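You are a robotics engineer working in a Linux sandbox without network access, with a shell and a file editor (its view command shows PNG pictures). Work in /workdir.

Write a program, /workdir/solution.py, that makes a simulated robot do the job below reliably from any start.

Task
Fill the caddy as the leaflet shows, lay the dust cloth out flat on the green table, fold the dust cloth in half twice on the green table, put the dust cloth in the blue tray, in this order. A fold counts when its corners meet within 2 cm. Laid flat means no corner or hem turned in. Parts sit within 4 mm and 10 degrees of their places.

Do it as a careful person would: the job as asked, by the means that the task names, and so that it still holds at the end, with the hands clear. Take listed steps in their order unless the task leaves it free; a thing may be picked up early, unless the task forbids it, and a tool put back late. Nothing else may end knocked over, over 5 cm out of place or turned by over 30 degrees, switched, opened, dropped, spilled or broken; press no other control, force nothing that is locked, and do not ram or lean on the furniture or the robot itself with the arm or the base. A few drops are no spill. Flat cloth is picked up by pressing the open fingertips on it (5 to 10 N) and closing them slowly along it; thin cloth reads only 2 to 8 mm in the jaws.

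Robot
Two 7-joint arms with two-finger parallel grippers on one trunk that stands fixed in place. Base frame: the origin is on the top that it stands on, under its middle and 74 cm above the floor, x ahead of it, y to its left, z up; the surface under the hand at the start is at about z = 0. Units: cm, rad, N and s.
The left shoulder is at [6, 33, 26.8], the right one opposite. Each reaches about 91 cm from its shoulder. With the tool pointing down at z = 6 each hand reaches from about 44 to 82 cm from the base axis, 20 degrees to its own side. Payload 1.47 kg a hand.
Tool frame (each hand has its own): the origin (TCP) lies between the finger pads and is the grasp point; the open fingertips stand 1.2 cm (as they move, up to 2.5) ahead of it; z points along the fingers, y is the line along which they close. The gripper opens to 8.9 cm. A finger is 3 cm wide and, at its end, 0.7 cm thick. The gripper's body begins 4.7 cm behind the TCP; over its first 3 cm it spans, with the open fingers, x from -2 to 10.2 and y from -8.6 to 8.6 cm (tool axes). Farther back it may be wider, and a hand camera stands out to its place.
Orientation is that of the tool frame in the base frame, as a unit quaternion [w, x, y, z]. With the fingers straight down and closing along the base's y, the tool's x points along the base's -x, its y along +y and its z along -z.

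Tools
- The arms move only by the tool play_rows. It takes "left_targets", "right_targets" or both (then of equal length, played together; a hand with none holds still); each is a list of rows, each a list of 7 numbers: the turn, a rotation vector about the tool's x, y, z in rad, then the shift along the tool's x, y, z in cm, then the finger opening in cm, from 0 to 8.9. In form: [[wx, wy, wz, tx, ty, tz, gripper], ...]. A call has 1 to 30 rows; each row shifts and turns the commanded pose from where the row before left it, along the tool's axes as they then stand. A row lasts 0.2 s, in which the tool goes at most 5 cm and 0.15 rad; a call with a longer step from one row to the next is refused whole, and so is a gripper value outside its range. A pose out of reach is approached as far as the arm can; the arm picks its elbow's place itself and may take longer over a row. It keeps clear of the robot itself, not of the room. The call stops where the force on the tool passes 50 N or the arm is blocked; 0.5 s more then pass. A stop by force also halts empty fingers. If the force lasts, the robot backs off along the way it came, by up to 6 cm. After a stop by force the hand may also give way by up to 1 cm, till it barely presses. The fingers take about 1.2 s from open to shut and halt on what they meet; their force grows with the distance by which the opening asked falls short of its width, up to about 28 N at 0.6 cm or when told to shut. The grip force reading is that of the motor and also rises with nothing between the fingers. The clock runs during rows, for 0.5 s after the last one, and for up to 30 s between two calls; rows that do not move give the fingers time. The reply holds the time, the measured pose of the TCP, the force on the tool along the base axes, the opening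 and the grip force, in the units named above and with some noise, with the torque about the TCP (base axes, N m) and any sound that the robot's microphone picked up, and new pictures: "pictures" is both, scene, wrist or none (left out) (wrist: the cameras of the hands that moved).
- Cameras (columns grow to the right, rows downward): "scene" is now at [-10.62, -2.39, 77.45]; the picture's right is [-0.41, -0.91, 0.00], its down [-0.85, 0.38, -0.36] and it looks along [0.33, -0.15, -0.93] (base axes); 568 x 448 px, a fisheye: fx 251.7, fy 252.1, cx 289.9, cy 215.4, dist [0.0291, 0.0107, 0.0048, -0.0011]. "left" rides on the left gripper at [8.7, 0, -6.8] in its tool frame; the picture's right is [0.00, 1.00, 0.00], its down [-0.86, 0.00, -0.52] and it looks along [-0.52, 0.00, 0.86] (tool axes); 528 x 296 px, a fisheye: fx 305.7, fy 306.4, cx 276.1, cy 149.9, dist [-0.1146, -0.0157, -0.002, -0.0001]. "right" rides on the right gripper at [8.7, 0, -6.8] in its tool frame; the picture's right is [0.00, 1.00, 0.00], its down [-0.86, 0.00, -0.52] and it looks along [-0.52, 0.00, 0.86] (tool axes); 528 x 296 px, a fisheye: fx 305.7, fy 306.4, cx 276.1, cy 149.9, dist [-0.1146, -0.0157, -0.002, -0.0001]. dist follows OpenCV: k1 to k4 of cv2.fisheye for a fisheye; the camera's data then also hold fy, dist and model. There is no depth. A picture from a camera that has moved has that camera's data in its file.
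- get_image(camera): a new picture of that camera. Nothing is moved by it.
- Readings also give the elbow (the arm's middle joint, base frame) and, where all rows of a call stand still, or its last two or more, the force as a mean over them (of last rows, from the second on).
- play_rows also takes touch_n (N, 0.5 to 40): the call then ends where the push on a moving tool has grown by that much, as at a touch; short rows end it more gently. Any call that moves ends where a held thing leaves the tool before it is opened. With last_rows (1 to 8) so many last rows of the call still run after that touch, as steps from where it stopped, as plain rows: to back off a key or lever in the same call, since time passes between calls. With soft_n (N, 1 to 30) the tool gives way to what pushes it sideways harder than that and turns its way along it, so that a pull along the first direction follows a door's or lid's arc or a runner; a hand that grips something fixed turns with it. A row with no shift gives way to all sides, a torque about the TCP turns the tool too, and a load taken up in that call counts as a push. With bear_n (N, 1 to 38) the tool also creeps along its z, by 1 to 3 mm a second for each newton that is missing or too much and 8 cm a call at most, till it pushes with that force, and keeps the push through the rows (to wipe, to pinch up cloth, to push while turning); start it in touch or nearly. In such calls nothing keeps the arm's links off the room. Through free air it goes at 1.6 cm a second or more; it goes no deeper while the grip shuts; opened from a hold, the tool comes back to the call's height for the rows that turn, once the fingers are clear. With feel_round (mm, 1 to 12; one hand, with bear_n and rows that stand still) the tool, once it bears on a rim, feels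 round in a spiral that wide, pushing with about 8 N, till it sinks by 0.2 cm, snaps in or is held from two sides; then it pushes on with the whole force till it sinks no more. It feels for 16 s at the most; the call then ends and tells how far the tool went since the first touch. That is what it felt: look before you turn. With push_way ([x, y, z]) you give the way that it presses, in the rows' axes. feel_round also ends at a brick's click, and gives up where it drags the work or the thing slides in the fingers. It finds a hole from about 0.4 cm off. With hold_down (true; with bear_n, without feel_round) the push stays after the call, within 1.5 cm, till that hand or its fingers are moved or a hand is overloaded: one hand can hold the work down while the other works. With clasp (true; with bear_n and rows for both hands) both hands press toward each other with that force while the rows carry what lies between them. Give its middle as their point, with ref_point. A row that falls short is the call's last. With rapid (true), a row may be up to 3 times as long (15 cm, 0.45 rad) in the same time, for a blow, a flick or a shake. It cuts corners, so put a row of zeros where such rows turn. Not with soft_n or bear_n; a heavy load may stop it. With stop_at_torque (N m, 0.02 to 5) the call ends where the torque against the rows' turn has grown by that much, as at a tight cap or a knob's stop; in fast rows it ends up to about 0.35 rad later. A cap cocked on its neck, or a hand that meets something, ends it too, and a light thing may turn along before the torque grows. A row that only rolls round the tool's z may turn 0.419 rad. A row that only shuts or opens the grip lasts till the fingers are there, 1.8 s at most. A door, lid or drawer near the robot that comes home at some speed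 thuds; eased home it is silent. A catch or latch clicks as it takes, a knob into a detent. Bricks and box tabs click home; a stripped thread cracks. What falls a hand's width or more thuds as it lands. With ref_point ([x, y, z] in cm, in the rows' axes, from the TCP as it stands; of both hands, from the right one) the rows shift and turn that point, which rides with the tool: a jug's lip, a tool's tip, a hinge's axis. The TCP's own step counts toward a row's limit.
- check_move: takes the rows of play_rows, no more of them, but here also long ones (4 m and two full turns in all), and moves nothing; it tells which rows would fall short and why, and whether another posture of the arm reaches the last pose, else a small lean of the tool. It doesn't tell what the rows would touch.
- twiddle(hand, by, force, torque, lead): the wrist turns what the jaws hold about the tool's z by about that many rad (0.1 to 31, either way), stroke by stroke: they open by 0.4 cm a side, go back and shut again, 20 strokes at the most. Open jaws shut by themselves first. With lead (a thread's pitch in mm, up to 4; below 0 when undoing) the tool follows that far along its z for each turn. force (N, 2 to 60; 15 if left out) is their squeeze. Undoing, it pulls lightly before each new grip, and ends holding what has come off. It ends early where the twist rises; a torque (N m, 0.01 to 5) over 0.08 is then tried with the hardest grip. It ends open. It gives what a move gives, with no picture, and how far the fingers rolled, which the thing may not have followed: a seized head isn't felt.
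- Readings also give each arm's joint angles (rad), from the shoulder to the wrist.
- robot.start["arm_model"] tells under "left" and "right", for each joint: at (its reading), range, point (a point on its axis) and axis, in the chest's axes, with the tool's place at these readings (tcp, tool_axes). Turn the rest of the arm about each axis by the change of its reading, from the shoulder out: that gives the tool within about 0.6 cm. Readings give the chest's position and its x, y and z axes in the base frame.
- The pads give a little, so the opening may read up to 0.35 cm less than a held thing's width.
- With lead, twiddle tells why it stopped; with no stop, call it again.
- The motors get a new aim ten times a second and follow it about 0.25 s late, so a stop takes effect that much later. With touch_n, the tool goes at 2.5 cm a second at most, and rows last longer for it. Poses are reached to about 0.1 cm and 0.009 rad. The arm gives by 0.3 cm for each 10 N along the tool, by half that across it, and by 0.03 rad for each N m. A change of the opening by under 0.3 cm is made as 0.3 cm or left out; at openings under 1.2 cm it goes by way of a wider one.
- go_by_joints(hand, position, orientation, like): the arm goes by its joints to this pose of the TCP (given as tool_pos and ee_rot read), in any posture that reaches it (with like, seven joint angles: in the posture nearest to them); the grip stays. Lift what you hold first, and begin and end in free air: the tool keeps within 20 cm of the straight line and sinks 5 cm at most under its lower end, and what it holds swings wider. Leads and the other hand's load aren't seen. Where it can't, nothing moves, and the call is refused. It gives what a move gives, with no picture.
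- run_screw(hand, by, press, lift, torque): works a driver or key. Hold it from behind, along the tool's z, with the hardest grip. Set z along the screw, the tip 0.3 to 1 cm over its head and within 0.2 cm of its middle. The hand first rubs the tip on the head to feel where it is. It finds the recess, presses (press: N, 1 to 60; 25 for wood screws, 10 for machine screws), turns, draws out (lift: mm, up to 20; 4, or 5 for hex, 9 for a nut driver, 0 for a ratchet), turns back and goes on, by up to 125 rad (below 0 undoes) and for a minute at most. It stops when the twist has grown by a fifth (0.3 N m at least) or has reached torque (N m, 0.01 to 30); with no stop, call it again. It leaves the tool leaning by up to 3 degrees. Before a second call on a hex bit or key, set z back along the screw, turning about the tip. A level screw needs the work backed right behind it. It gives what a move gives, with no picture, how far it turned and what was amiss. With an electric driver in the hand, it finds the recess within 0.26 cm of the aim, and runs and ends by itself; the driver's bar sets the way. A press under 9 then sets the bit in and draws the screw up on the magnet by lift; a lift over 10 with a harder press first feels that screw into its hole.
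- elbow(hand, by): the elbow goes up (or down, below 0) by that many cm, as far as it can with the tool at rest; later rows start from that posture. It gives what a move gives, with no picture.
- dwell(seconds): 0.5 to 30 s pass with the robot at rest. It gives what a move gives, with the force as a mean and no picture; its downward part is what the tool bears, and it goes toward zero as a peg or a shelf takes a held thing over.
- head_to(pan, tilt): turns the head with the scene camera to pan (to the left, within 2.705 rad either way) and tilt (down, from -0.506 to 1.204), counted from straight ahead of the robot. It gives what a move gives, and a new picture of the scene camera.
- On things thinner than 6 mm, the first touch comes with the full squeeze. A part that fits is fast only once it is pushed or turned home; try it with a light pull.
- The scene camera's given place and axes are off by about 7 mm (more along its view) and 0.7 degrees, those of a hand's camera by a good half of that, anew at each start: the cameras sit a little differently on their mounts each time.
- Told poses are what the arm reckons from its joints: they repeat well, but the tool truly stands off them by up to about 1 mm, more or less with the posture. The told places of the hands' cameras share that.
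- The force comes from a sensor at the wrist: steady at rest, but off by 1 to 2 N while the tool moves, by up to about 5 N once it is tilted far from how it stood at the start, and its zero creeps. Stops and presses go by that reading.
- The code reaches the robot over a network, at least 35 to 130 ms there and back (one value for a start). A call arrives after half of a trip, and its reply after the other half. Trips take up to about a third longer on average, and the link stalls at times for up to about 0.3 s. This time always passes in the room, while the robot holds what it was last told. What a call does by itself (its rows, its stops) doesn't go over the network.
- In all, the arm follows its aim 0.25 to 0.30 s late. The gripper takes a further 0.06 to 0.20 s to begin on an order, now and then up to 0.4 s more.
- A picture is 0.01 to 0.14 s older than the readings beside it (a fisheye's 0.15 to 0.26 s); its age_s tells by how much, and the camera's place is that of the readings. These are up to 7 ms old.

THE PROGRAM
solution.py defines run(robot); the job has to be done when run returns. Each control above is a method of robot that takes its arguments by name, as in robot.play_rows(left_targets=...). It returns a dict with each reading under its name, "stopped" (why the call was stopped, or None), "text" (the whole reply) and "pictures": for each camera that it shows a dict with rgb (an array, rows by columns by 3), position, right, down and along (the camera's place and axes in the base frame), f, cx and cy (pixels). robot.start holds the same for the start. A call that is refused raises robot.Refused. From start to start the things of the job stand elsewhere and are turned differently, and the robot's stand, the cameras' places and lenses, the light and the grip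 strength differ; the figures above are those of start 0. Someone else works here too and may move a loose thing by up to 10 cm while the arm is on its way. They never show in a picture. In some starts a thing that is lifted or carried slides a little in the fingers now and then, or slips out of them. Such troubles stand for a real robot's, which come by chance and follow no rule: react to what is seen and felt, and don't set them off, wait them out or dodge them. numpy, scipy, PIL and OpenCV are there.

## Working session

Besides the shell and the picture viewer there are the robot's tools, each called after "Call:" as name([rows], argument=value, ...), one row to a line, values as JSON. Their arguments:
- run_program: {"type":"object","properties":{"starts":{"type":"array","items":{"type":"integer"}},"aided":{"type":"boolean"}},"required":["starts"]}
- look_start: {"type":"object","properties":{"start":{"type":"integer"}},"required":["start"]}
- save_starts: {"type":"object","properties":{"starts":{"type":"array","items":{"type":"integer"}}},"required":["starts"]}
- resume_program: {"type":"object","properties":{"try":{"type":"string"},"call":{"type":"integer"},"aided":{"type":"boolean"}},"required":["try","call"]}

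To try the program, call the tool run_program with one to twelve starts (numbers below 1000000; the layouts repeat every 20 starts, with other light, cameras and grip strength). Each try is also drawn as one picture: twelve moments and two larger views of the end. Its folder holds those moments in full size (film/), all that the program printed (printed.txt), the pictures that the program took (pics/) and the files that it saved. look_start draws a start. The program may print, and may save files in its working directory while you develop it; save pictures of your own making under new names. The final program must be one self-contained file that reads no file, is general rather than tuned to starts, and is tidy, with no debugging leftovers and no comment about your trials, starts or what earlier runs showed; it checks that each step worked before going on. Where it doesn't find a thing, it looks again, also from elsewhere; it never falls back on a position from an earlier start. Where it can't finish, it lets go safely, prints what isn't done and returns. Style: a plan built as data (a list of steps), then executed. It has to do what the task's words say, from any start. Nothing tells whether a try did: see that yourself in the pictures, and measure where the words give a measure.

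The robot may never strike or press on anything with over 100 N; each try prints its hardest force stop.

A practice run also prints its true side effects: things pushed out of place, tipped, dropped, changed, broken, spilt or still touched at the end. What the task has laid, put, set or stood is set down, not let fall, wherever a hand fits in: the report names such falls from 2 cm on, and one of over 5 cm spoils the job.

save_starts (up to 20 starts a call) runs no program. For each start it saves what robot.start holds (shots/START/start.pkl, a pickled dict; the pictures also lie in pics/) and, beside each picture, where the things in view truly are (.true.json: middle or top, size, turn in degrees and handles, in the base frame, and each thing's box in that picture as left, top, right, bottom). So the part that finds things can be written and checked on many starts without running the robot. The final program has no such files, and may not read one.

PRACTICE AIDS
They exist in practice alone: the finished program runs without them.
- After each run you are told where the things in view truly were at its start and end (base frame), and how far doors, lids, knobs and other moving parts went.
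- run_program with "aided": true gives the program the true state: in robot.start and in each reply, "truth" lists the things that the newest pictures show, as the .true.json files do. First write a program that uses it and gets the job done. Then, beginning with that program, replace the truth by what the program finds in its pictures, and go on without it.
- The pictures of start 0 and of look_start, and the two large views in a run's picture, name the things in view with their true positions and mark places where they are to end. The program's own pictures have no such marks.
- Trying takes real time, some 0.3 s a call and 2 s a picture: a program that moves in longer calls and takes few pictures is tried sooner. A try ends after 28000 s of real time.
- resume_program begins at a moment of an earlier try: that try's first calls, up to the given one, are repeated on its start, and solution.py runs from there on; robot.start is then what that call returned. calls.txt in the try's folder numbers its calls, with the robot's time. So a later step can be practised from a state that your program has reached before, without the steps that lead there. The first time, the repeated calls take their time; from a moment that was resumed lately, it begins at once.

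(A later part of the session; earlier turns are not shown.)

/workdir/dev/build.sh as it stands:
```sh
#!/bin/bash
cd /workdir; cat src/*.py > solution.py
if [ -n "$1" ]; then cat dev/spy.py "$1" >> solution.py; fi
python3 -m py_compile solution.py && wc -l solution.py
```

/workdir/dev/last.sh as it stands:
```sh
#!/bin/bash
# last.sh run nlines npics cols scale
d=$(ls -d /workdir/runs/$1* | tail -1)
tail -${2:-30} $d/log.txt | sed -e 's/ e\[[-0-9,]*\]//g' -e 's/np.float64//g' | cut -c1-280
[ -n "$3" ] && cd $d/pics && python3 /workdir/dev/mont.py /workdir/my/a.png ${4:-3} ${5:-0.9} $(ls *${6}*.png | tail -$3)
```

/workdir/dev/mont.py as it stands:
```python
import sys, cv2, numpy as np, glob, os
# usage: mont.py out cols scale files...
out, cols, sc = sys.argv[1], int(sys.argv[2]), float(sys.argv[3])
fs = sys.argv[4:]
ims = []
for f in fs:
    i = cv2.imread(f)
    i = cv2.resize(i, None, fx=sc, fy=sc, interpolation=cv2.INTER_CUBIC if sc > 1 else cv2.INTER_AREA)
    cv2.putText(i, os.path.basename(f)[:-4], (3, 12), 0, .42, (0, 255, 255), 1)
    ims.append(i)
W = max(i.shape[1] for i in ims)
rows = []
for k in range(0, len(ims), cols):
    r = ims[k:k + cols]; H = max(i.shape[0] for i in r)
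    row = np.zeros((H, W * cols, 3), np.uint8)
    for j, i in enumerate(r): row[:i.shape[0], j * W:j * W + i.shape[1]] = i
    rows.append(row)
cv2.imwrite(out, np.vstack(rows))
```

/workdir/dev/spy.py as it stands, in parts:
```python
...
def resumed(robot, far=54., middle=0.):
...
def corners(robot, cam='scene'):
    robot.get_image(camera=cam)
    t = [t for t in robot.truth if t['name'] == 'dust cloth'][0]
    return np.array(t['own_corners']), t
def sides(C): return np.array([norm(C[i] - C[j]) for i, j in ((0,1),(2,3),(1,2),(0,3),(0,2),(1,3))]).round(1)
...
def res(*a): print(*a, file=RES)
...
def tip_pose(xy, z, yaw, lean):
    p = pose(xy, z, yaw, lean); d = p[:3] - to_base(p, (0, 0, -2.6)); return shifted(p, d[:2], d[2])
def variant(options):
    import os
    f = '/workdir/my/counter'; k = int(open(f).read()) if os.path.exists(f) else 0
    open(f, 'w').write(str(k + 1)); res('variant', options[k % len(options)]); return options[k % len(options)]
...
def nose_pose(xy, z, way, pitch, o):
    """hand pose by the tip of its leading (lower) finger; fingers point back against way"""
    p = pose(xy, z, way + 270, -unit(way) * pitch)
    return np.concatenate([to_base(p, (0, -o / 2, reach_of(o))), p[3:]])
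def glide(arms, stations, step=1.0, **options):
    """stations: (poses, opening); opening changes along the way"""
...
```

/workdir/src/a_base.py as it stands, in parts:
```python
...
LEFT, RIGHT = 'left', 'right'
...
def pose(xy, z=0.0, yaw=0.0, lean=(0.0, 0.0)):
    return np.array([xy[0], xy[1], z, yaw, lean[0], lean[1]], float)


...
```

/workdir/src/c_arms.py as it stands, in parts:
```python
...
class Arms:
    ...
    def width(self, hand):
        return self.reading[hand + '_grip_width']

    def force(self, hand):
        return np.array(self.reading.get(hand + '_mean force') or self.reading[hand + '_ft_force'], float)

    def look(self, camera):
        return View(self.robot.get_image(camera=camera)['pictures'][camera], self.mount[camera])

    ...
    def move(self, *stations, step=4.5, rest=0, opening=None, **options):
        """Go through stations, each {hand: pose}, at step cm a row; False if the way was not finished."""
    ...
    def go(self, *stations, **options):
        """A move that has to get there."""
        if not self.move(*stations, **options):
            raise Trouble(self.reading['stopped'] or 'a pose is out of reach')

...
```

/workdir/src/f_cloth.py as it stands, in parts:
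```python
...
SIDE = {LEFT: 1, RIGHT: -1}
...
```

```bash
cd /workdir && cat runs/042*/res.txt | cut -c1-200; dev/last.sh 042 40 | grep -v PIC
```

```text
hang L1..4 y [ 2.  -0.5 -2.7 -2.8] z [5.1 3.8 2.4 2.7] max 5.5 [0.48, 0.44] 3
inside55True L1..4 y [-5.3 -4.5 -4.3 -5.9] z [1.4 0.6 0.6 0.5] max 1.6 [0.48, 0.44] 5
hang L1..4 y [6.3 4.2 4.1 3.2] z [4.2 2.7 1.4 1.9] max 3.9 [0.48, 0.44] 8
wall55True L1..4 y [-4.4 -3.6 -3.6 -4.3] z [1.3 0.7 0.5 0.5] max 1.1 [0.48, 0.44] 10
hang L1..4 y [5.6 4.9 4.9 4.3] z [3.  1.8 1.2 1.8] max 2.0 [0.48, 0.44] 13
wall25True L1..4 y [-4.6 -3.9 -3.9 -4.9] z [1.4 0.7 0.6 0.5] max 1.1 [0.48, 0.44] 15
hang L1..4 y [5.2 3.3 3.3 3. ] z [5.3 3.7 2.4 2.9] max 3.5 [0.48, 0.44] 18
wall55highTrue L1..4 y [-4.8 -3.8 -3.4 -4.3] z [1.3 0.7 0.6 0.5] max 1.6 [0.48, 0.44] 20
free L1..4 y [-4.8 -3.8 -3.4 -4.3] z [1.3 0.7 0.6 0.5] max 1.6 [2.48, 2.52] 24
1  t431 l[41.6,28.8,21.5,180.6,0.0,20.2] F[-1.0,-0.3,-0.6] w0.48 r[23.7,28.8,21.3,180.3,0.1,19.9] F[0.4,-0.3,-0.5] w0.44 
2  t434 l[41.6,34.0,16.1,179.4,0.3,54.9] F[-1.3,0.0,-1.4] w0.48 r[23.9,34.0,16.0,180.0,0.1,54.9] F[0.2,-0.2,-0.3] w0.44 
4  t438 l[41.6,19.6,4.0,180.2,-0.3,37.9] F[-1.1,0.1,-0.7] w0.48 r[23.8,19.7,4.2,180.0,0.1,38.4] F[0.3,1.1,2.0] w0.44 
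7  t443 l[41.6,38.5,15.5,179.6,0.2,55.1] F[-1.2,0.4,-1.4] w0.48 r[23.8,38.6,15.2,179.7,0.0,54.4] F[0.4,-0.1,-0.3] w0.44 
9  t447 l[41.7,20.6,4.2,180.5,-0.0,38.2] F[-1.0,0.0,-0.8] w0.48 r[23.9,20.7,4.2,180.2,-0.1,38.6] F[0.7,0.9,3.1] w0.44 
12  t451 l[41.6,39.4,16.2,179.8,0.2,30.0] F[-1.0,-0.1,-0.9] w0.48 r[23.9,39.4,15.8,179.9,0.0,29.7] F[0.5,-0.1,-0.3] w0.44 
14  t455 l[41.6,21.0,4.5,180.0,0.1,24.8] F[-1.1,-0.1,-0.3] w0.48 r[23.8,21.3,4.7,179.9,0.1,25.1] F[-0.2,0.5,3.5] w0.44 
17  t460 l[41.6,37.6,16.5,179.7,-0.2,54.8] F[-1.4,0.2,-1.4] w0.48 r[23.8,37.4,16.2,180.3,-0.4,54.6] F[0.3,-0.2,-0.5] w0.44 
19  t464 l[41.6,20.6,4.4,180.2,-0.2,40.3] F[-1.3,0.0,-0.8] w0.48 r[23.8,20.5,4.5,179.8,0.2,40.3] F[0.0,0.0,0.6] w0.44 
22 glide t468 l[41.5,18.0,8.8,180.0,0.3,9.9] F[-1.0,-0.5,-0.4] w2.48 r[23.8,18.0,8.8,179.9,0.1,9.9] F[0.2,-0.2,0.3] w2.52 
23  t469 l[41.5,18.0,20.1,180.0,0.5,9.8] F[-1.1,-0.8,0.0] w2.48 r[23.8,18.1,20.0,179.9,0.2,9.9] F[0.0,-0.4,0.1] w2.52 
```

```bash
cd /workdir
cat > dev/tail_g.py <<'EOF'
def run(robot):
    robot, arms, tray, c = resumed(robot)
    deep, gap, fin, pitch = variant([(-2.4, 0.35, 0.2, 35), (-2.0, 0.35, -0.3, 40), (-2.4, 0.35, 0.2, 25)])
    def rep(tag):
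        C, t = corners(robot); res(tag, C[[0, 3, 1, 2]].tolist(), 'max', sides(C).max(), t['top_z'], [arms.width(h) for h in SIDE], robot.n); return C
    C = rep('start')
    arms.go({RIGHT: pose((57, -15), 8, 270)}, {RIGHT: pose((57, -15), 1.6, 270)}); arms.go({RIGHT: pose((55, -15), 1.6, 270)})
    arms.move({RIGHT: pose((52, -15), 1.6, 270)}, step=0.2, touch_n=3); res('touch', arms.pose(RIGHT), arms.force(RIGHT))
    edge = arms.pose(RIGHT)[0] - 0.7
    arms.go({RIGHT: pose((56, -15), 1.6, 270)}, {RIGHT: pose((56, -15), 10, 270)})
    y0 = C[:, 1].mean(); ys = {LEFT: y0 + 22.2 - 2.3, RIGHT: y0 + 2.0}
    at = lambda x, z, o, pitch=40: ({h: nose_pose((edge + x, ys[h]), z, 0, pitch, o) for h in SIDE}, o)
    arms.go(at(4, 8, 7)[0], opening={h: 7 for h in SIDE})
    res(glide(arms, [at(4, deep, 7), at(gap, deep, 7)], touch_n=8)); rep('under')
    res(glide(arms, [at(gap, 0.6, 4), at(fin, 0.8, 2.5), at(fin, 0.8, 0), at(fin, 0.8, 0)], step=0.6)); arms.look(RIGHT)
    D = rep('gripped')
    at = lambda x, z, o, pitch: ({h: tip_pose((x, ys[h]), z, 270, (-pitch, 0)) for h in SIDE}, o)
    arms.go(at(edge + 3, 3, 0, 25)[0], at(edge + 6, 4, 0, 10)[0], step=1.5)
    arms.go(at(edge - 4.5, 11.5, 0, 0)[0], step=1.5); D = rep('top'); arms.look(RIGHT); arms.look(LEFT)
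    near = D[[0, 3], 0].mean(); bite = D[[1, 2], 2].mean() - 11.5; res('bite', bite)
    arms.go(at(near + bite + 5, 6.3, 0, -pitch)[0], at(near + bite, 1.6, 0, -pitch)[0], step=1.5); rep('laid'); arms.look(RIGHT)
    glide(arms, [at(near + bite - 1, 2.4, 2.5, -pitch), at(near - 1.5, 3.5, 2.5, -pitch + 10), at(near - 1, 10, 2.5, -10)], step=0.6)
    rep('free'); arms.look(RIGHT)
EOF
dev/build.sh dev/tail_g.py; rm -f my/counter
```

```text
1181 solution.py
```

Call:
resume_program(try="041_start3", call=155, aided=true)

```text
start 3: the program crashed; ended at 343 s after 6 calls; force stops 0; side effects: none; picture: runs/043_start3/film.png
truly, at the start (base frame, cm): touch-up caddy middle [24.1, -62.4, 2.7], turned 83.0 degrees; green paint sample middle [42.5, -78.0, 3.0], turned 52.0 degrees; blue paint sample middle [43.0, -42.0, 3.0], turned -106.0 degrees; yellow paint sample middle [36.9, -57.7, 3.0], turned -135.0 degrees; small tape roll middle [47.8, -59.2, 1.2], turned -169.0 degrees; round sash brush middle [46.0, -53.0, 6.9], turned 90.0 degrees; dust cloth middle [29.3, -24.2, 2.4], its own corners [[40.2, -14.4, 0.5], [27.5, -13.0, 0.1], [23.5, -18.0, 0.1], [27.0, -32.5, 0.5]], 22% lying open; green table top [24.0, -20.0, 0.0], turned 90.0 degrees; blue tray top [23.3, 9.7, 0.4], turned 94.0 degrees; leaflet middle [5.2, -69.0, 13.3], turned 90.0 degrees; blue tray middle [23.3, 9.7, 1.8], turned 94.0 degrees
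truly, at the end (base frame, cm): touch-up caddy middle [24.1, -62.4, 2.7], turned 83.0 degrees; green paint sample middle [42.5, -78.0, 3.0], turned 52.0 degrees; blue paint sample middle [43.0, -42.0, 3.0], turned -106.0 degrees; yellow paint sample middle [36.9, -57.7, 3.0], turned -135.0 degrees; small tape roll middle [47.8, -59.2, 1.2], turned -169.0 degrees; round sash brush middle [46.0, -53.0, 6.9], turned 90.0 degrees; dust cloth middle [41.2, -0.5, 0.0], its own corners [[25.6, -11.0, 0.6], [56.0, -11.0, -0.7], [56.0, -11.1, -1.4], [25.4, -11.2, 0.1]], 51% lying open; green table top [24.0, -20.0, 0.0], turned 90.0 degrees; blue tray middle [32.7, 42.0, 1.8], turned 90.0 degrees
Traceback (most recent call last):
  File "solution.py", line 1171, in run
    arms.go(at(4, 8, 7)[0], opening={h: 7 for h in SIDE})
    ~~~~~~~^^^^^^^^^^^^^^^^^^^^^^^^^^^^^^^^^^^^^^^^^^^^^^
  File "solution.py", line 491, in go
    raise Trouble(self.reading['stopped'] or 'a pose is out of reach')
<run_path>.Trouble: a pose is out of reach
```

Call:
resume_program(try="041_start3", call=155, aided=true)

```text
start 3: the program crashed; ended at 343 s after 6 calls; force stops 0; side effects: none; picture: runs/044_start3/film.png
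truly, at the start (base frame, cm): touch-up caddy middle [24.1, -62.4, 2.7], turned 83.0 degrees; green paint sample middle [42.5, -78.0, 3.0], turned 52.0 degrees; blue paint sample middle [43.0, -42.0, 3.0], turned -106.0 degrees; yellow paint sample middle [36.9, -57.7, 3.0], turned -135.0 degrees; small tape roll middle [47.8, -59.2, 1.2], turned -169.0 degrees; round sash brush middle [46.0, -53.0, 6.9], turned 90.0 degrees; dust cloth middle [29.3, -24.2, 2.4], its own corners [[40.2, -14.4, 0.5], [27.5, -13.0, 0.1], [23.5, -18.0, 0.1], [27.0, -32.5, 0.5]], 22% lying open; green table top [24.0, -20.0, 0.0], turned 90.0 degrees; blue tray top [23.3, 9.7, 0.4], turned 94.0 degrees; leaflet middle [5.2, -69.0, 13.3], turned 90.0 degrees; blue tray middle [23.3, 9.7, 1.8], turned 94.0 degrees
truly, at the end (base frame, cm): touch-up caddy middle [24.1, -62.4, 2.7], turned 83.0 degrees; green paint sample middle [42.5, -78.0, 3.0], turned 52.0 degrees; blue paint sample middle [43.0, -42.0, 3.0], turned -106.0 degrees; yellow paint sample middle [36.9, -57.7, 3.0], turned -135.0 degrees; small tape roll middle [47.8, -59.2, 1.2], turned -169.0 degrees; round sash brush middle [46.0, -53.0, 6.9], turned 90.0 degrees; dust cloth middle [41.2, -0.5, 0.0], its own corners [[25.6, -11.0, 0.6], [56.0, -11.0, -0.7], [56.0, -11.1, -1.4], [25.4, -11.2, 0.1]], 51% lying open; green table top [24.0, -20.0, 0.0], turned 90.0 degrees; blue tray middle [32.7, 42.0, 1.8], turned 90.0 degrees
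Traceback (most recent call last):
  File "solution.py", line 1171, in run
    arms.go(at(4, 8, 7)[0], opening={h: 7 for h in SIDE})
    ~~~~~~~^^^^^^^^^^^^^^^^^^^^^^^^^^^^^^^^^^^^^^^^^^^^^^
  File "solution.py", line 491, in go
    raise Trouble(self.reading['stopped'] or 'a pose is out of reach')
<run_path>.Trouble: a pose is out of reach
```

```bash
cd /workdir && cat runs/04[34]*/res.txt | cut -c1-200; dev/last.sh 043 40 | grep -v PIC; python3 dev/mont.py my/a.png 3 0.9 $(ls runs/043*/pics/*{right,left}.png | sort | tail -5) $(ls runs/044*/pics/*right.png | tail -4)
```

```text
variant (-2.4, 0.35, 0.2, 35)
start [[25.6, -11.0, 0.6], [25.4, -11.2, 0.1], [56.0, -11.0, -0.7], [56.0, -11.1, -1.4]] max 30.6 1.1 [0.0, 0.0] 1
touch [ 55.22 -15.04   1.65 270.16   0.16   0.16] [ 1.7  0.3 -0.5]
variant (-2.0, 0.35, -0.3, 40)
start [[25.6, -11.0, 0.6], [25.4, -11.2, 0.1], [56.0, -11.0, -0.7], [56.0, -11.1, -1.4]] max 30.6 1.1 [0.0, 0.0] 1
touch [ 55.25 -15.03   1.55 270.     0.08   0.41] [ 1.1 -0.2  0.3]
2  t338 r[57.0,-14.9,1.7,270.2,0.1,-0.2] F[0.5,-0.1,-0.1] w0.0 
3  t338 r[55.2,-15.0,1.7,270.2,0.5,0.3] F[3.3,0.3,-0.3] w0.0 
4  t340 r[55.2,-15.0,1.6,270.2,0.2,0.2] F[1.7,0.3,-0.5] w0.0  the force on the tool changed by as much 
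5  t341 r[56.0,-15.0,9.9,269.7,-0.3,0.3] F[0.4,-0.3,0.4] w0.0 
6  t343 l[56.6,8.9,11.7,270.0,-38.5,-0.0] F[-1.0,0.0,-0.7] w7.04 r[57.0,-9.4,11.6,270.0,-37.9,-0.3] F[0.1,-0.3,0.2] w6.96  (row 5: the arm is stretched; short by 0.5 cm and 0.017 rad) (row 5: the arm is stretched; short by 0.3 cm and 0.035 rad)
ls: cannot access 'runs/043*/pics/*right.png': No such file or directory
ls: cannot access 'runs/043*/pics/*left.png': No such file or directory
ls: cannot access 'runs/044*/pics/*right.png': No such file or directory
Traceback (most recent call last):
  File "/workdir/dev/mont.py", line 11, in <module>
    W = max(i.shape[1] for i in ims)
ValueError: max() iterable argument is empty
```

View /workdir/my/a.png

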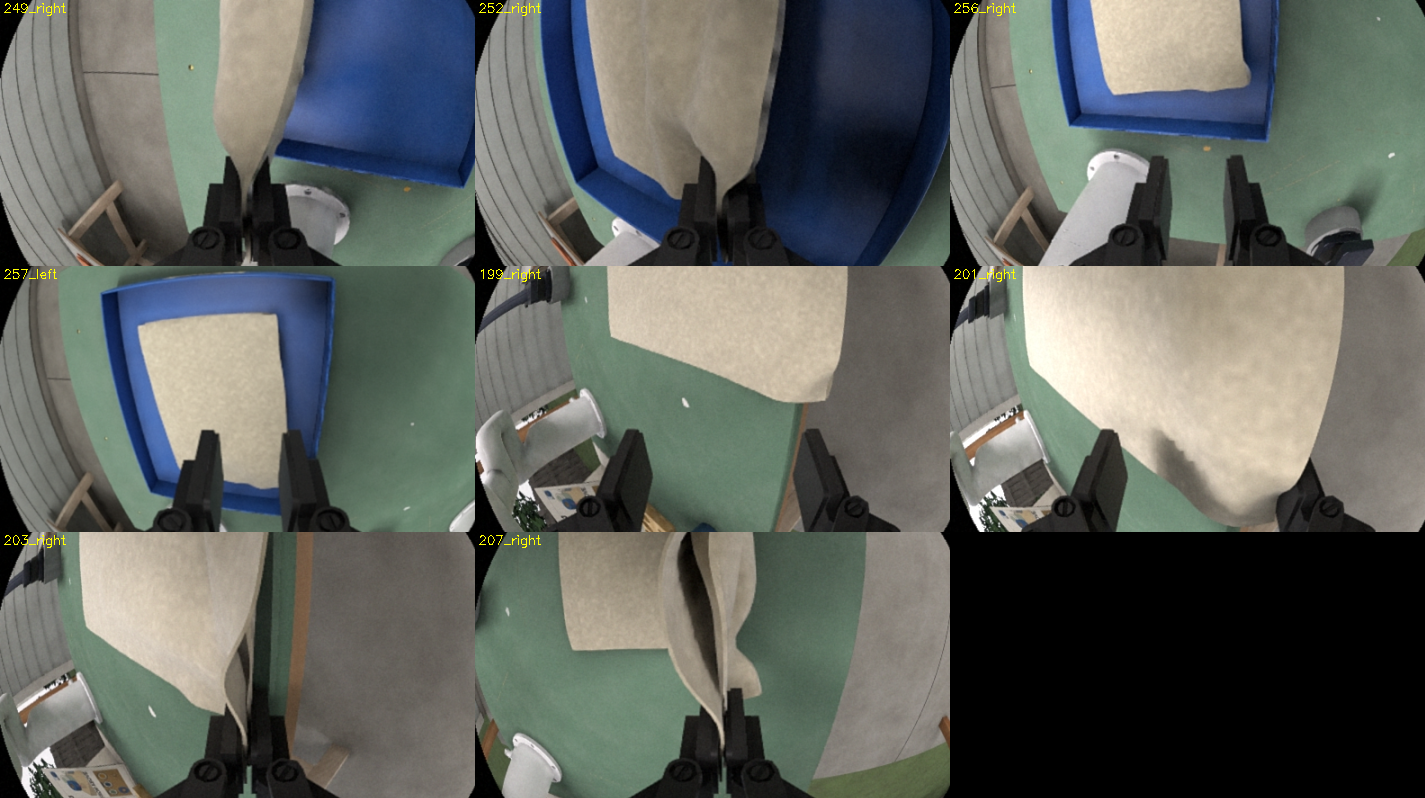

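```bash
cd /workdir; ls; wc -l src/*.py dev/*.py; cat dev/build.sh; cat src/a_base.py
```

```text
__pycache__
dev
my
pics
runs
shots
solution.py
src
start0
  292 src/a_base.py
  135 src/b_parts.py
  101 src/c_arms.py
  270 src/d_caddy.py
  118 src/e_tray.py
  147 src/f_cloth.py
   40 dev/base0.py
   62 dev/base1.py
   78 dev/base2.py
   16 dev/c1.py
   61 dev/c2.py
   42 dev/c3.py
   21 dev/c4.py
   33 dev/c5.py
   19 dev/c6.py
   16 dev/c7.py
   10 dev/k1.py
   33 dev/kin.py
    7 dev/lib.py
   18 dev/mont.py
   95 dev/spy.py
   16 dev/t1.py
   27 dev/tail_a.py
   24 dev/tail_b.py
   19 dev/tail_c.py
    8 dev/tail_caddy.py
   28 dev/tail_d.py
   33 dev/tail_e.py
   16 dev/tail_f.py
   23 dev/tail_g.py
    9 dev/top.py
   22 dev/view0.py
 1839 total
#!/bin/bash
cd /workdir; cat src/*.py > solution.py
if [ -n "$1" ]; then cat dev/spy.py "$1" >> solution.py; fi
python3 -m py_compile solution.py && wc -l solution.py
"""Fill the caddy, then spread the dust cloth, fold it twice and put it in the tray.

Lengths are in cm and angles in degrees.  A pose is (x, y, z, yaw, lean_x, lean_y); for a
hand, the lean is how far its fingers point away from straight down, and toward where.
"""
import math

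import cv2
import numpy as np
from scipy.ndimage import gaussian_filter1d
from scipy.optimize import least_squares
from scipy.spatial.transform import Rotation

LEFT, RIGHT = 'left', 'right'
SHOULDER = {LEFT: np.array([6.0, 33.0]), RIGHT: np.array([6.0, -33.0])}
UP = np.array([0.0, 0.0, 1.0])
FINGERS_DOWN = np.diag([-1.0, 1.0, -1.0])
WIDE_OPEN = 8.9


class Trouble(Exception):
    """A step did not come off."""


# ---------------------------------------------------------------- geometry

def norm(v):
    return np.linalg.norm(v, axis=-1)


def unit(angle):
    return np.array([math.cos(math.radians(angle)), math.sin(math.radians(angle))])


def heading(v):
    return math.degrees(math.atan2(v[1], v[0]))


def nearest(angle, reference, period=360):
    """The equivalent of an angle that lies nearest to a reference."""
    return reference + (angle - reference + period / 2) % period - period / 2


def rotation(vector):
    return cv2.Rodrigues(np.radians(np.asarray(vector, float)))[0]


def pose(xy, z=0.0, yaw=0.0, lean=(0.0, 0.0)):
    return np.array([xy[0], xy[1], z, yaw, lean[0], lean[1]], float)


def frame(p):
    return rotation([p[5], -p[4], 0]) @ rotation([0, 0, p[3]])


def tool_axes(p):
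    return frame(p) @ FINGERS_DOWN


def pose_of(place, axes, yaw_near):
    """The pose with this place and frame."""
    up = axes[:, 2]
    lean = -up[:2] / (norm(up[:2]) + 1e-12) * math.degrees(math.acos(np.clip(up[2], -1, 1)))
    ahead = rotation([lean[1], -lean[0], 0]).T @ axes[:, 0]
    return pose(place, place[2], nearest(heading(ahead), yaw_near), lean)


def carried(thing, before, after):
    """Where a thing goes that rides with something which goes from one pose to another."""
    return pose_of(to_base(after, to_local(before, thing[:3])), frame(after) @ frame(before).T @ frame(thing),
                   thing[3] + after[3] - before[3])


def to_base(p, points):
    return np.asarray(points, float) @ frame(p).T + p[:3]


def to_local(p, points):
    return (np.asarray(points, float) - p[:3]) @ frame(p)


def at_height(p, z):
    return np.array([p[0], p[1], z, *p[3:]])


def shifted(p, xy=(0.0, 0.0), z=0.0):
    return p + [xy[0], xy[1], z, 0, 0, 0]


def azimuth(hand, xy):
    return heading(np.asarray(xy[:2]) - SHOULDER[hand])


def easy_pose(hand, xy, z, pitch=0.0, turn=0.0):
    """Hand pose with the wrist turned from its middle and the fingers pitched to the camera's side."""
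    way = azimuth(hand, xy) + turn
    return pose(xy, z, way + 180, unit(way) * pitch)


# ---------------------------------------------------------------- pictures

class Grid:
    """Cells over a part of the table; rows run along x and columns along y."""

    def __init__(self, x_from, x_to, y_from, y_to, cell):
        self.cell = cell
        self.origin = np.array([x_from, y_from], float)
        self.xy = np.stack(np.meshgrid(np.arange(x_from, x_to, cell), np.arange(y_from, y_to, cell),
                                       indexing='ij'), -1)
        self.possible = np.ones(self.xy.shape[:2], bool)

    @classmethod
    def around(cls, xy, radius, cell):
        return cls(xy[0] - radius, xy[0] + radius + cell / 2, xy[1] - radius, xy[1] + radius + cell / 2, cell)

    def points(self, z):
        return np.dstack([self.xy, np.full(self.xy.shape[:2], float(z))])


class View:
    """A fisheye picture with the place it was taken from."""

    def __init__(self, picture, mount):
        self.rgb = picture['rgb'].astype(np.float32)
        self.focus = np.array([picture['f'], picture['fy']])
        self.middle = np.array([picture['cx'], picture['cy']])
        self.distortion = np.array(picture['dist'])
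        self.told_place = np.array(picture['position'], float)
        self.told_axes = np.array([picture['right'], picture['down'], picture['along']], float).T
        self.remount(mount)

    def remount(self, mount):
        """Correct the told place by a shift and a turn of the camera on its mount."""
        self.place = self.told_place + self.told_axes @ mount[:3]
        self.axes = self.told_axes @ rotation(mount[3:])

    def project(self, points):
        q = (np.asarray(points, float) - self.place) @ self.axes
        off_axis = norm(q[..., :2]) + 1e-9
        angle = np.arctan2(off_axis, q[..., 2])
        bent = angle * (1 + sum(k * angle ** (2 * i + 2) for i, k in enumerate(self.distortion)))
        pixels = q[..., :2] * (bent / off_axis)[..., None] * self.focus + self.middle
        pixels[angle > 1.05] = -99
        return pixels.astype(np.float32)

    def colours(self, points):
        """The colours seen at a table of points; NaN where they are out of the picture."""
        return cv2.remap(self.rgb, self.project(points), None, cv2.INTER_LINEAR, borderValue=(np.nan,) * 3)


def warmth(rgb):
    return rgb[..., 0] - rgb[..., 2]


def blueness(rgb):
    return rgb[..., 2] - rgb[..., 0]


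def whiteness(rgb):
    return np.minimum(rgb[..., 0], rgb[..., 2])


def redness(rgb):
    return 100 * np.log((rgb[..., 0] + 12) / (rgb[..., 1] + 12))


def deep_redness(rgb):
    return redness(rgb) - 0.5 * rgb[..., 1]


def lightness(rgb):
    return rgb[..., 0]


def match(image, grid, paint, radius, yaws=(0,)):
    """Best likeness of an image to a pattern paint(u, v) at each cell, and the yaw that gives it."""
    xy = Grid.around((0, 0), round(radius / grid.cell) * grid.cell, grid.cell).xy
    seen = (~np.isnan(image)).astype(np.float32)
    image = np.nan_to_num(image - np.nanmean(image)).astype(np.float32)
    best, best_yaw = np.zeros(image.shape), np.zeros(image.shape)

    def total(values, kernel):
        return cv2.filter2D(values, -1, kernel.astype(np.float32), borderType=cv2.BORDER_CONSTANT)

    for yaw in yaws:
        pattern = paint(xy @ unit(yaw), xy @ unit(yaw + 90))
        used = ~np.isnan(pattern)
        pattern, used = np.nan_to_num(pattern), used / used.sum()
        share = total(seen, used) + 1e-6
        mean, pattern_mean = total(image, used) / share, total(seen, used * pattern) / share
        spread = total(image ** 2, used) / share - mean ** 2
        pattern_spread = total(seen, used * pattern ** 2) / share - pattern_mean ** 2
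        likeness = (total(image, used * pattern) / share - mean * pattern_mean) / np.sqrt(
            (np.maximum(spread, 0) + 40) * (np.maximum(pattern_spread, 0) + 1e-3))
        likeness *= np.clip(share / 0.75, 0, 1) * grid.possible
        best_yaw[likeness > best] = yaw
        best = np.maximum(best, likeness)
    return best, best_yaw


def peak(values):
    return np.unravel_index(np.argmax(values), values.shape)


# ---------------------------------------------------------------- fitting shapes to edges
# A shape is a function of the camera's place in the thing's own frame.  It gives the thing's
# visible edges, each as points, tangents, and the way in which a colour channel rises there.

def circle_edge(middle, radius, rising, count=32, facing=None, arc=72):
    """A level circle; the channel rises outward (+1) or inward (-1).  With facing, only that side."""
    angles = np.arange(count) * 2 * np.pi / count
    out = np.stack([np.cos(angles), np.sin(angles), 0 * angles], 1)
    if facing is not None:
        out = out[out[:, :2] @ facing[:2] > math.cos(math.radians(arc)) * norm(facing[:2])]
    return middle + out * radius, np.cross(UP, out), out * rising


def line_edge(start, end, rising, count=16):
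    points = np.linspace(start, end, count)
    tangent = (points[-1] - points[0]) / norm(points[-1] - points[0])
    return points, np.tile(tangent, (count, 1)), np.tile(rising, (count, 1))


def box_edges(camera, half, top):
    """The outline of a box on the table, with the channel rising inward."""
    edges = []
    for angle in (0, 90, 180, 270):
        out, along = np.append(unit(angle), 0), np.append(unit(angle + 90), 0)
        middle, reach = out * (np.abs(out[:2]) @ half), np.abs(along[:2]) @ half - 0.8
        if (camera - middle) @ out < 0:
            middle = middle + UP * top
        edges.append(line_edge(middle - along * reach, middle + along * reach, -out))
    return edges


def snap_edges(view, shape, channel, where, reach):
    """Pair the edge points of a shape with the rays on which the picture has those edges."""
    points, tangents, ways = map(np.vstack, zip(*shape(to_local(where, view.place))))
    step, rim = 0.03, 10
    offsets = np.arange(-reach - rim * step, reach + rim * step, step)
    probes = to_base(where, points[:, None] + ways[:, None] * offsets[:, None])
    slope = gaussian_filter1d(channel(view.colours(probes)), 2.5, axis=1, order=1)[:, rim:-rim]
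    in_view = ~np.isnan(slope).any(1)
    slope = np.nan_to_num(slope)
    steepest = slope.argmax(1)
    good = in_view & (steepest > 0) & (steepest < slope.shape[1] - 1) & (slope.max(1) > 1.2)
    steepest = steepest[good]
    before, top, after = (slope[good, steepest + i] for i in (-1, 0, 1))
    found = offsets[rim + steepest] + step * (before - after) / (2 * (before - 2 * top + after) - 1e-9)
    rays = (to_base(where, points[good] + ways[good] * found[:, None]) - view.place) @ view.axes
    return points[good], tangents[good], rays, len(points)


def edge_misses(view, pairs, where):
    """By how many pixels each edge point misses its ray."""
    points, tangents, rays, _ = pairs
    across = np.cross(rays @ view.axes.T, tangents @ frame(where).T)
    sight = to_base(where, points) - view.place
    return view.focus[0] * (across * sight).sum(1) / (norm(across) * norm(sight))


def fit_shape(views, shape, channel, guess, slack, reaches=(0.9, 0.5, 0.3), mount=None):
    """Fit a thing's pose, within a slack for each number, and the camera's mount if one is given.

    Returns the pose, the share of the edges that each view bears out, and the mount.
    """
    slack = np.concatenate([slack, np.full(6, 0.0 if mount is None else 0.3)])
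    start = np.concatenate([guess, np.zeros(6) if mount is None else mount])
    free = np.flatnonzero(slack)

    def apply(change):
        values = start.copy()
        values[free] += change
        if mount is not None:
            for view in views:
                view.remount(values[6:])
        return values

    def misses(change):
        where = apply(change)[:6]
        pixels = np.concatenate([edge_misses(v, p, where) for v, p in zip(views, pairs)]) / (2 * reach)
        return np.concatenate([np.sign(pixels) * np.sqrt(np.log1p(pixels ** 2)), 0.6 * change / slack[free]])

    change = np.zeros(len(free))
    for reach in reaches:
        where = apply(change)[:6]
        pairs = [snap_edges(view, shape, channel, where, reach) for view in views]
        change = least_squares(misses, change, max_nfev=25).x
    values = apply(change)
    shares = [np.sum(np.abs(edge_misses(v, p, values[:6])) < 1.5) / p[3] for v, p in zip(views, pairs)]
    return values[:6], shares, values[6:]
```

```bash
cd /workdir; cat src/c_arms.py; cat src/e_tray.py
```

```text
# ---------------------------------------------------------------- the arms

class Arms:
    """Moves the hands through poses and keeps the newest readings."""

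    def __init__(self, robot):
        self.robot = robot
        self.reading = robot.start
        self.opening = {LEFT: WIDE_OPEN, RIGHT: WIDE_OPEN}
        self.mount = {camera: np.zeros(6) for camera in (LEFT, RIGHT, 'scene')}

    def pose(self, hand):
        place = np.array(self.reading[hand + '_tool_pos'], float)
        w, x, y, z = self.reading[hand + '_ee_rot']
        roll = math.degrees(self.reading[hand + '_joint angles'][6]) * (1 if hand == RIGHT else -1)
        return pose_of(place, Rotation.from_quat([x, y, z, w]).as_matrix() @ FINGERS_DOWN,
                       azimuth(hand, place) + 180 - roll)

    def width(self, hand):
        return self.reading[hand + '_grip_width']

    def force(self, hand):
        return np.array(self.reading.get(hand + '_mean force') or self.reading[hand + '_ft_force'], float)

    def look(self, camera):
        return View(self.robot.get_image(camera=camera)['pictures'][camera], self.mount[camera])

    def play(self, rows, **options):
        """Play rows for one or both hands; False if they were stopped or fell short."""
        for first in range(0, max(map(len, rows.values())), 30):
            self.reading = self.robot.play_rows(
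                **{hand + '_targets': some[first:first + 30] for hand, some in rows.items()}, **options)
            if self.reading['stopped'] or 'out of reach' in self.reading['text']:
                return False
        return True

    def rows(self, hand, start, goal, count):
        path = np.linspace(start, goal, count + 1)
        axes = [tool_axes(p) for p in path]
        return [[*Rotation.from_matrix(axes[i].T @ axes[i + 1]).as_rotvec().tolist(),
                 *(axes[i].T @ (path[i + 1, :3] - path[i, :3])).tolist(), float(self.opening[hand])]
                for i in range(count)]

    def move(self, *stations, step=4.5, rest=0, opening=None, **options):
        """Go through stations, each {hand: pose}, at step cm a row; False if the way was not finished."""
        self.opening.update(opening or {})
        now = {hand: self.pose(hand) for hand in set(opening or {}).union(*stations)}
        rows = {hand: [] for hand in now}
        for station in stations:
            count = max(math.ceil(max(norm((goal - now[hand])[:3]) / step,
                                      (abs((goal - now[hand])[3]) + norm((goal - now[hand])[4:])) / 8.4, 1))
                        for hand, goal in station.items())
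            for hand in now:
                rows[hand] += self.rows(hand, now[hand], station.get(hand, now[hand]), count)
            now.update(station)
        for hand in now:
            rows[hand] += self.rows(hand, now[hand], now[hand], 1) * rest
        return self.play(rows, **options)

    def go(self, *stations, **options):
        """A move that has to get there."""
        if not self.move(*stations, **options):
            raise Trouble(self.reading['stopped'] or 'a pose is out of reach')

    def fingers(self, opening, rest=1):
        self.move(opening=opening, rest=rest)

    def rise(self, hand, z, **options):
        here = self.pose(hand)
        return self.move({hand: at_height(here, max(z, here[2]))}, **options)


def hand_outline(opening):
    """Points on the outside of a gripper with its camera, in the frame of its pose."""
    points = [(x, side * (opening / 2 + thickness * part), z)
              for z, thickness in ((-2.5, 0.7), (-1.0, 1.1), (0.5, 1.7), (2.5, 2.8), (4.7, 4.15), (7.5, 4.15))
              for x in (-1.5, 0, 1.5) for side in (-1, 1) for part in (0, 0.5, 1)]
    points += [(x, y, z) for x in (-10.2, -8, -6, -4) for y in (-2.5, 0, 2.5) for z in (4.7, 9)]
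    points += [(*unit(angle) * (5, 6.5), z) for angle in range(0, 360, 30) for z in (9, 16)]
    return np.array(points)


def gap_to_post(points, xy, radius, top):
    return np.maximum(norm(points[..., :2] - xy[:2]) - radius, points[..., 2] - top)


def gap_to_box(points, where, half, top):
    return np.maximum((np.abs(to_local(where, points)[..., :2]) - half).max(-1), points[..., 2] - top)


def gap_to_leaflet(points, leaflet):
    u, v, z = np.moveaxis(to_local(leaflet, points), -1, 0)
    return np.max([np.abs(u) - LEAFLET_HALF, 0.9 * (z * LEAFLET_SLOPE - v), v - LEAFLET_DEPTH, z - LEAFLET_HEIGHT], 0)


def wrist_in_reach(hand, p):
    """Whether the wrist is neither too near its shoulder nor too far from it, and within its roll."""
    wrist = to_base(p, UP * 27)
    return 19.5 < norm(wrist[:2] - SHOULDER[hand]) < 71 and abs(p[3] - 180 - azimuth(hand, wrist)) < 168


# ---------------------------------------------------------------- the tray

TRAY_HALF, TRAY_TOP, TRAY_FLOOR, TRAY_WALL = np.array([12.0, 15.5]), 3.5, 0.4, 0.5
ASIDE = {LEFT: pose((30, 42), 30, 195), RIGHT: pose((30, -48), 32, 155)}


def tray_shape(camera):
    return box_edges(camera, TRAY_HALF, TRAY_TOP)


def tray_pattern(u, v):
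    outside = np.maximum(np.abs(u) - TRAY_HALF[0], np.abs(v) - TRAY_HALF[1])
    return np.where((outside < 2.5) & (outside > -2.5), (outside < 0) * 1.0, np.nan)


def tints(rgb):
    """How red and how yellow each colour is, whatever its brightness."""
    logs = np.log(rgb + 6)
    return logs[..., 0] - logs[..., 1], logs[..., 1] - logs[..., 2]


def table_tint(view):
    """The tints of the table, which is the greenest large surface that isn't blue or yellow."""
    rgb = view.colours(Grid(8, 48, -45, 40, 0.5).points(0))
    red, yellow = tints(rgb)
    plain = (rgb[..., 1] > 50) & (yellow > 0) & (yellow < 0.4)
    if plain.sum() < 50:
        raise Trouble('the table is not in view')
    green = plain & (red < np.percentile(red[plain], 12) + 0.06)
    return np.median(red[green]), np.median(yellow[green])


def table_edge(view, start, way):
    """How far the table reaches along a way from the points of a line on it."""
    steps = np.arange(0, 30, 0.2)
    red, _ = tints(view.colours(start[:, None] + steps[:, None] * way))
    rise = np.nan_to_num(gaussian_filter1d(np.nanmedian(red, 0), 2, order=1))
    return start[0] @ way + steps[np.argmax(rise)]


class Tray:
    """The left hand slides the tray out of the way to make room for the cloth, and back."""

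    def __init__(self, arms):
        self.arms = arms
        self.where = self.home = None
        self.far_edge = self.left_edge = None

    def search(self, views):
        likeness, where = best_place(views, Grid(10, 56, -25, 50, 0.5), TRAY_TOP - 1, blueness, tray_pattern, 23, range(0, 180, 3))
        return where if likeness > 0.55 else None

    def locate(self):
        """Find the tray from above, trying one place after another."""
        spots = [(27, 12), (30, 28), (30, -4)]
        for xy in spots if self.where is None else [self.where[:2] - (5, 0)] + spots:
            self.arms.rise(LEFT, 20)
            self.arms.go({LEFT: pose((max(xy[0], 27), xy[1]), 38, 180, (22, 0))}, rest=1)
            view = self.arms.look(LEFT)
            rough = self.search([view])
            if rough is not None:
                where, (share,), _ = fit_shape([view], tray_shape, blueness, rough, (5, 5, 0, 20, 0, 0), (1.5, 0.8, 0.5))
                if share > 0.3:
                    self.where = where
                    return view
        raise Trouble('the tray was not found')

    def calibrate(self):
        """See the tray from three sides, which shows how the camera sits on the hand, and find the table's edges."""
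        for _ in range(3):
            views = [self.locate()]
            for turn in (-70, 0, 70):
                yaw = 175 + turn
                self.arms.go({LEFT: pose(np.maximum(self.where[:2], (29, -99)) - unit(yaw) * 2, 34, yaw, unit(yaw) * -12)}, rest=1)
                views.append(self.arms.look(LEFT))
            where, shares, mount = fit_shape(views, tray_shape, blueness, self.where, (5, 5, 0, 20, 0, 0),
                                             (1.3, 0.8, 0.5, 0.3), np.zeros(6))
            if min(shares) > 0.4:
                self.where = self.home = where
                self.arms.mount[LEFT] = mount
                self.left_edge = table_edge(views[0], np.linspace((16, 32, 0), (46, 32, 0), 30), np.array([0, 1, 0]))
                self.far_edge = table_edge(self.arms.look('scene'), np.linspace((38, -30, 0), (38, 20, 0), 50), np.array([1, 0, 0]))
                return
        raise Trouble('the tray could not be measured')

    def slide(self, goal):
        """Slide the tray by its right wall, by way of the middle of the table, clear of the arm's foot."""
        arms = self.arms
        for _ in range(4):
            yaw = nearest(self.where[3], goal[3], 180)
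            if norm((self.where - goal)[:2]) < 1.5 and abs(yaw - goal[3]) < 4:
                return
            start = pose(self.where, 0, yaw)
            lane = min(33.0, self.far_edge - 16.5)
            path = [goal] if abs((start - goal)[1]) < 4 else [pose((lane, start[1]), 0, 90), pose((lane, goal[1]), 0, 90), goal]
            wall = pose(to_base(start, (TRAY_WALL / 2 - TRAY_HALF[0], 0, 0)), TRAY_TOP + 0.4, yaw + 90)
            arms.go({LEFT: at_height(wall, 10)}, opening={LEFT: 3.0})
            if arms.move({LEFT: wall}, step=0.5, touch_n=6):
                arms.fingers({LEFT: 0})
                if arms.width(LEFT) > 0.1:
                    arms.move(*[{LEFT: carried(wall, start, p)} for p in path], step=0.5, touch_n=14)
                arms.fingers({LEFT: 3.0})
            arms.rise(LEFT, 12)
            self.where = goal
            self.locate()
        raise Trouble('the tray could not be moved')

    def make_room(self):
        self.arms.reading = self.arms.robot.head_to(pan=0, tilt=1.05)
        self.calibrate()
        if self.where[1] < 36:
            self.slide(pose((min(33.0, self.far_edge - 16.5), min(self.left_edge - 9.5, 37)), 0, 90))

    def put_back(self):
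        self.locate()
        self.slide(pose(self.home, 0, nearest(self.home[3], 90, 180)))
```

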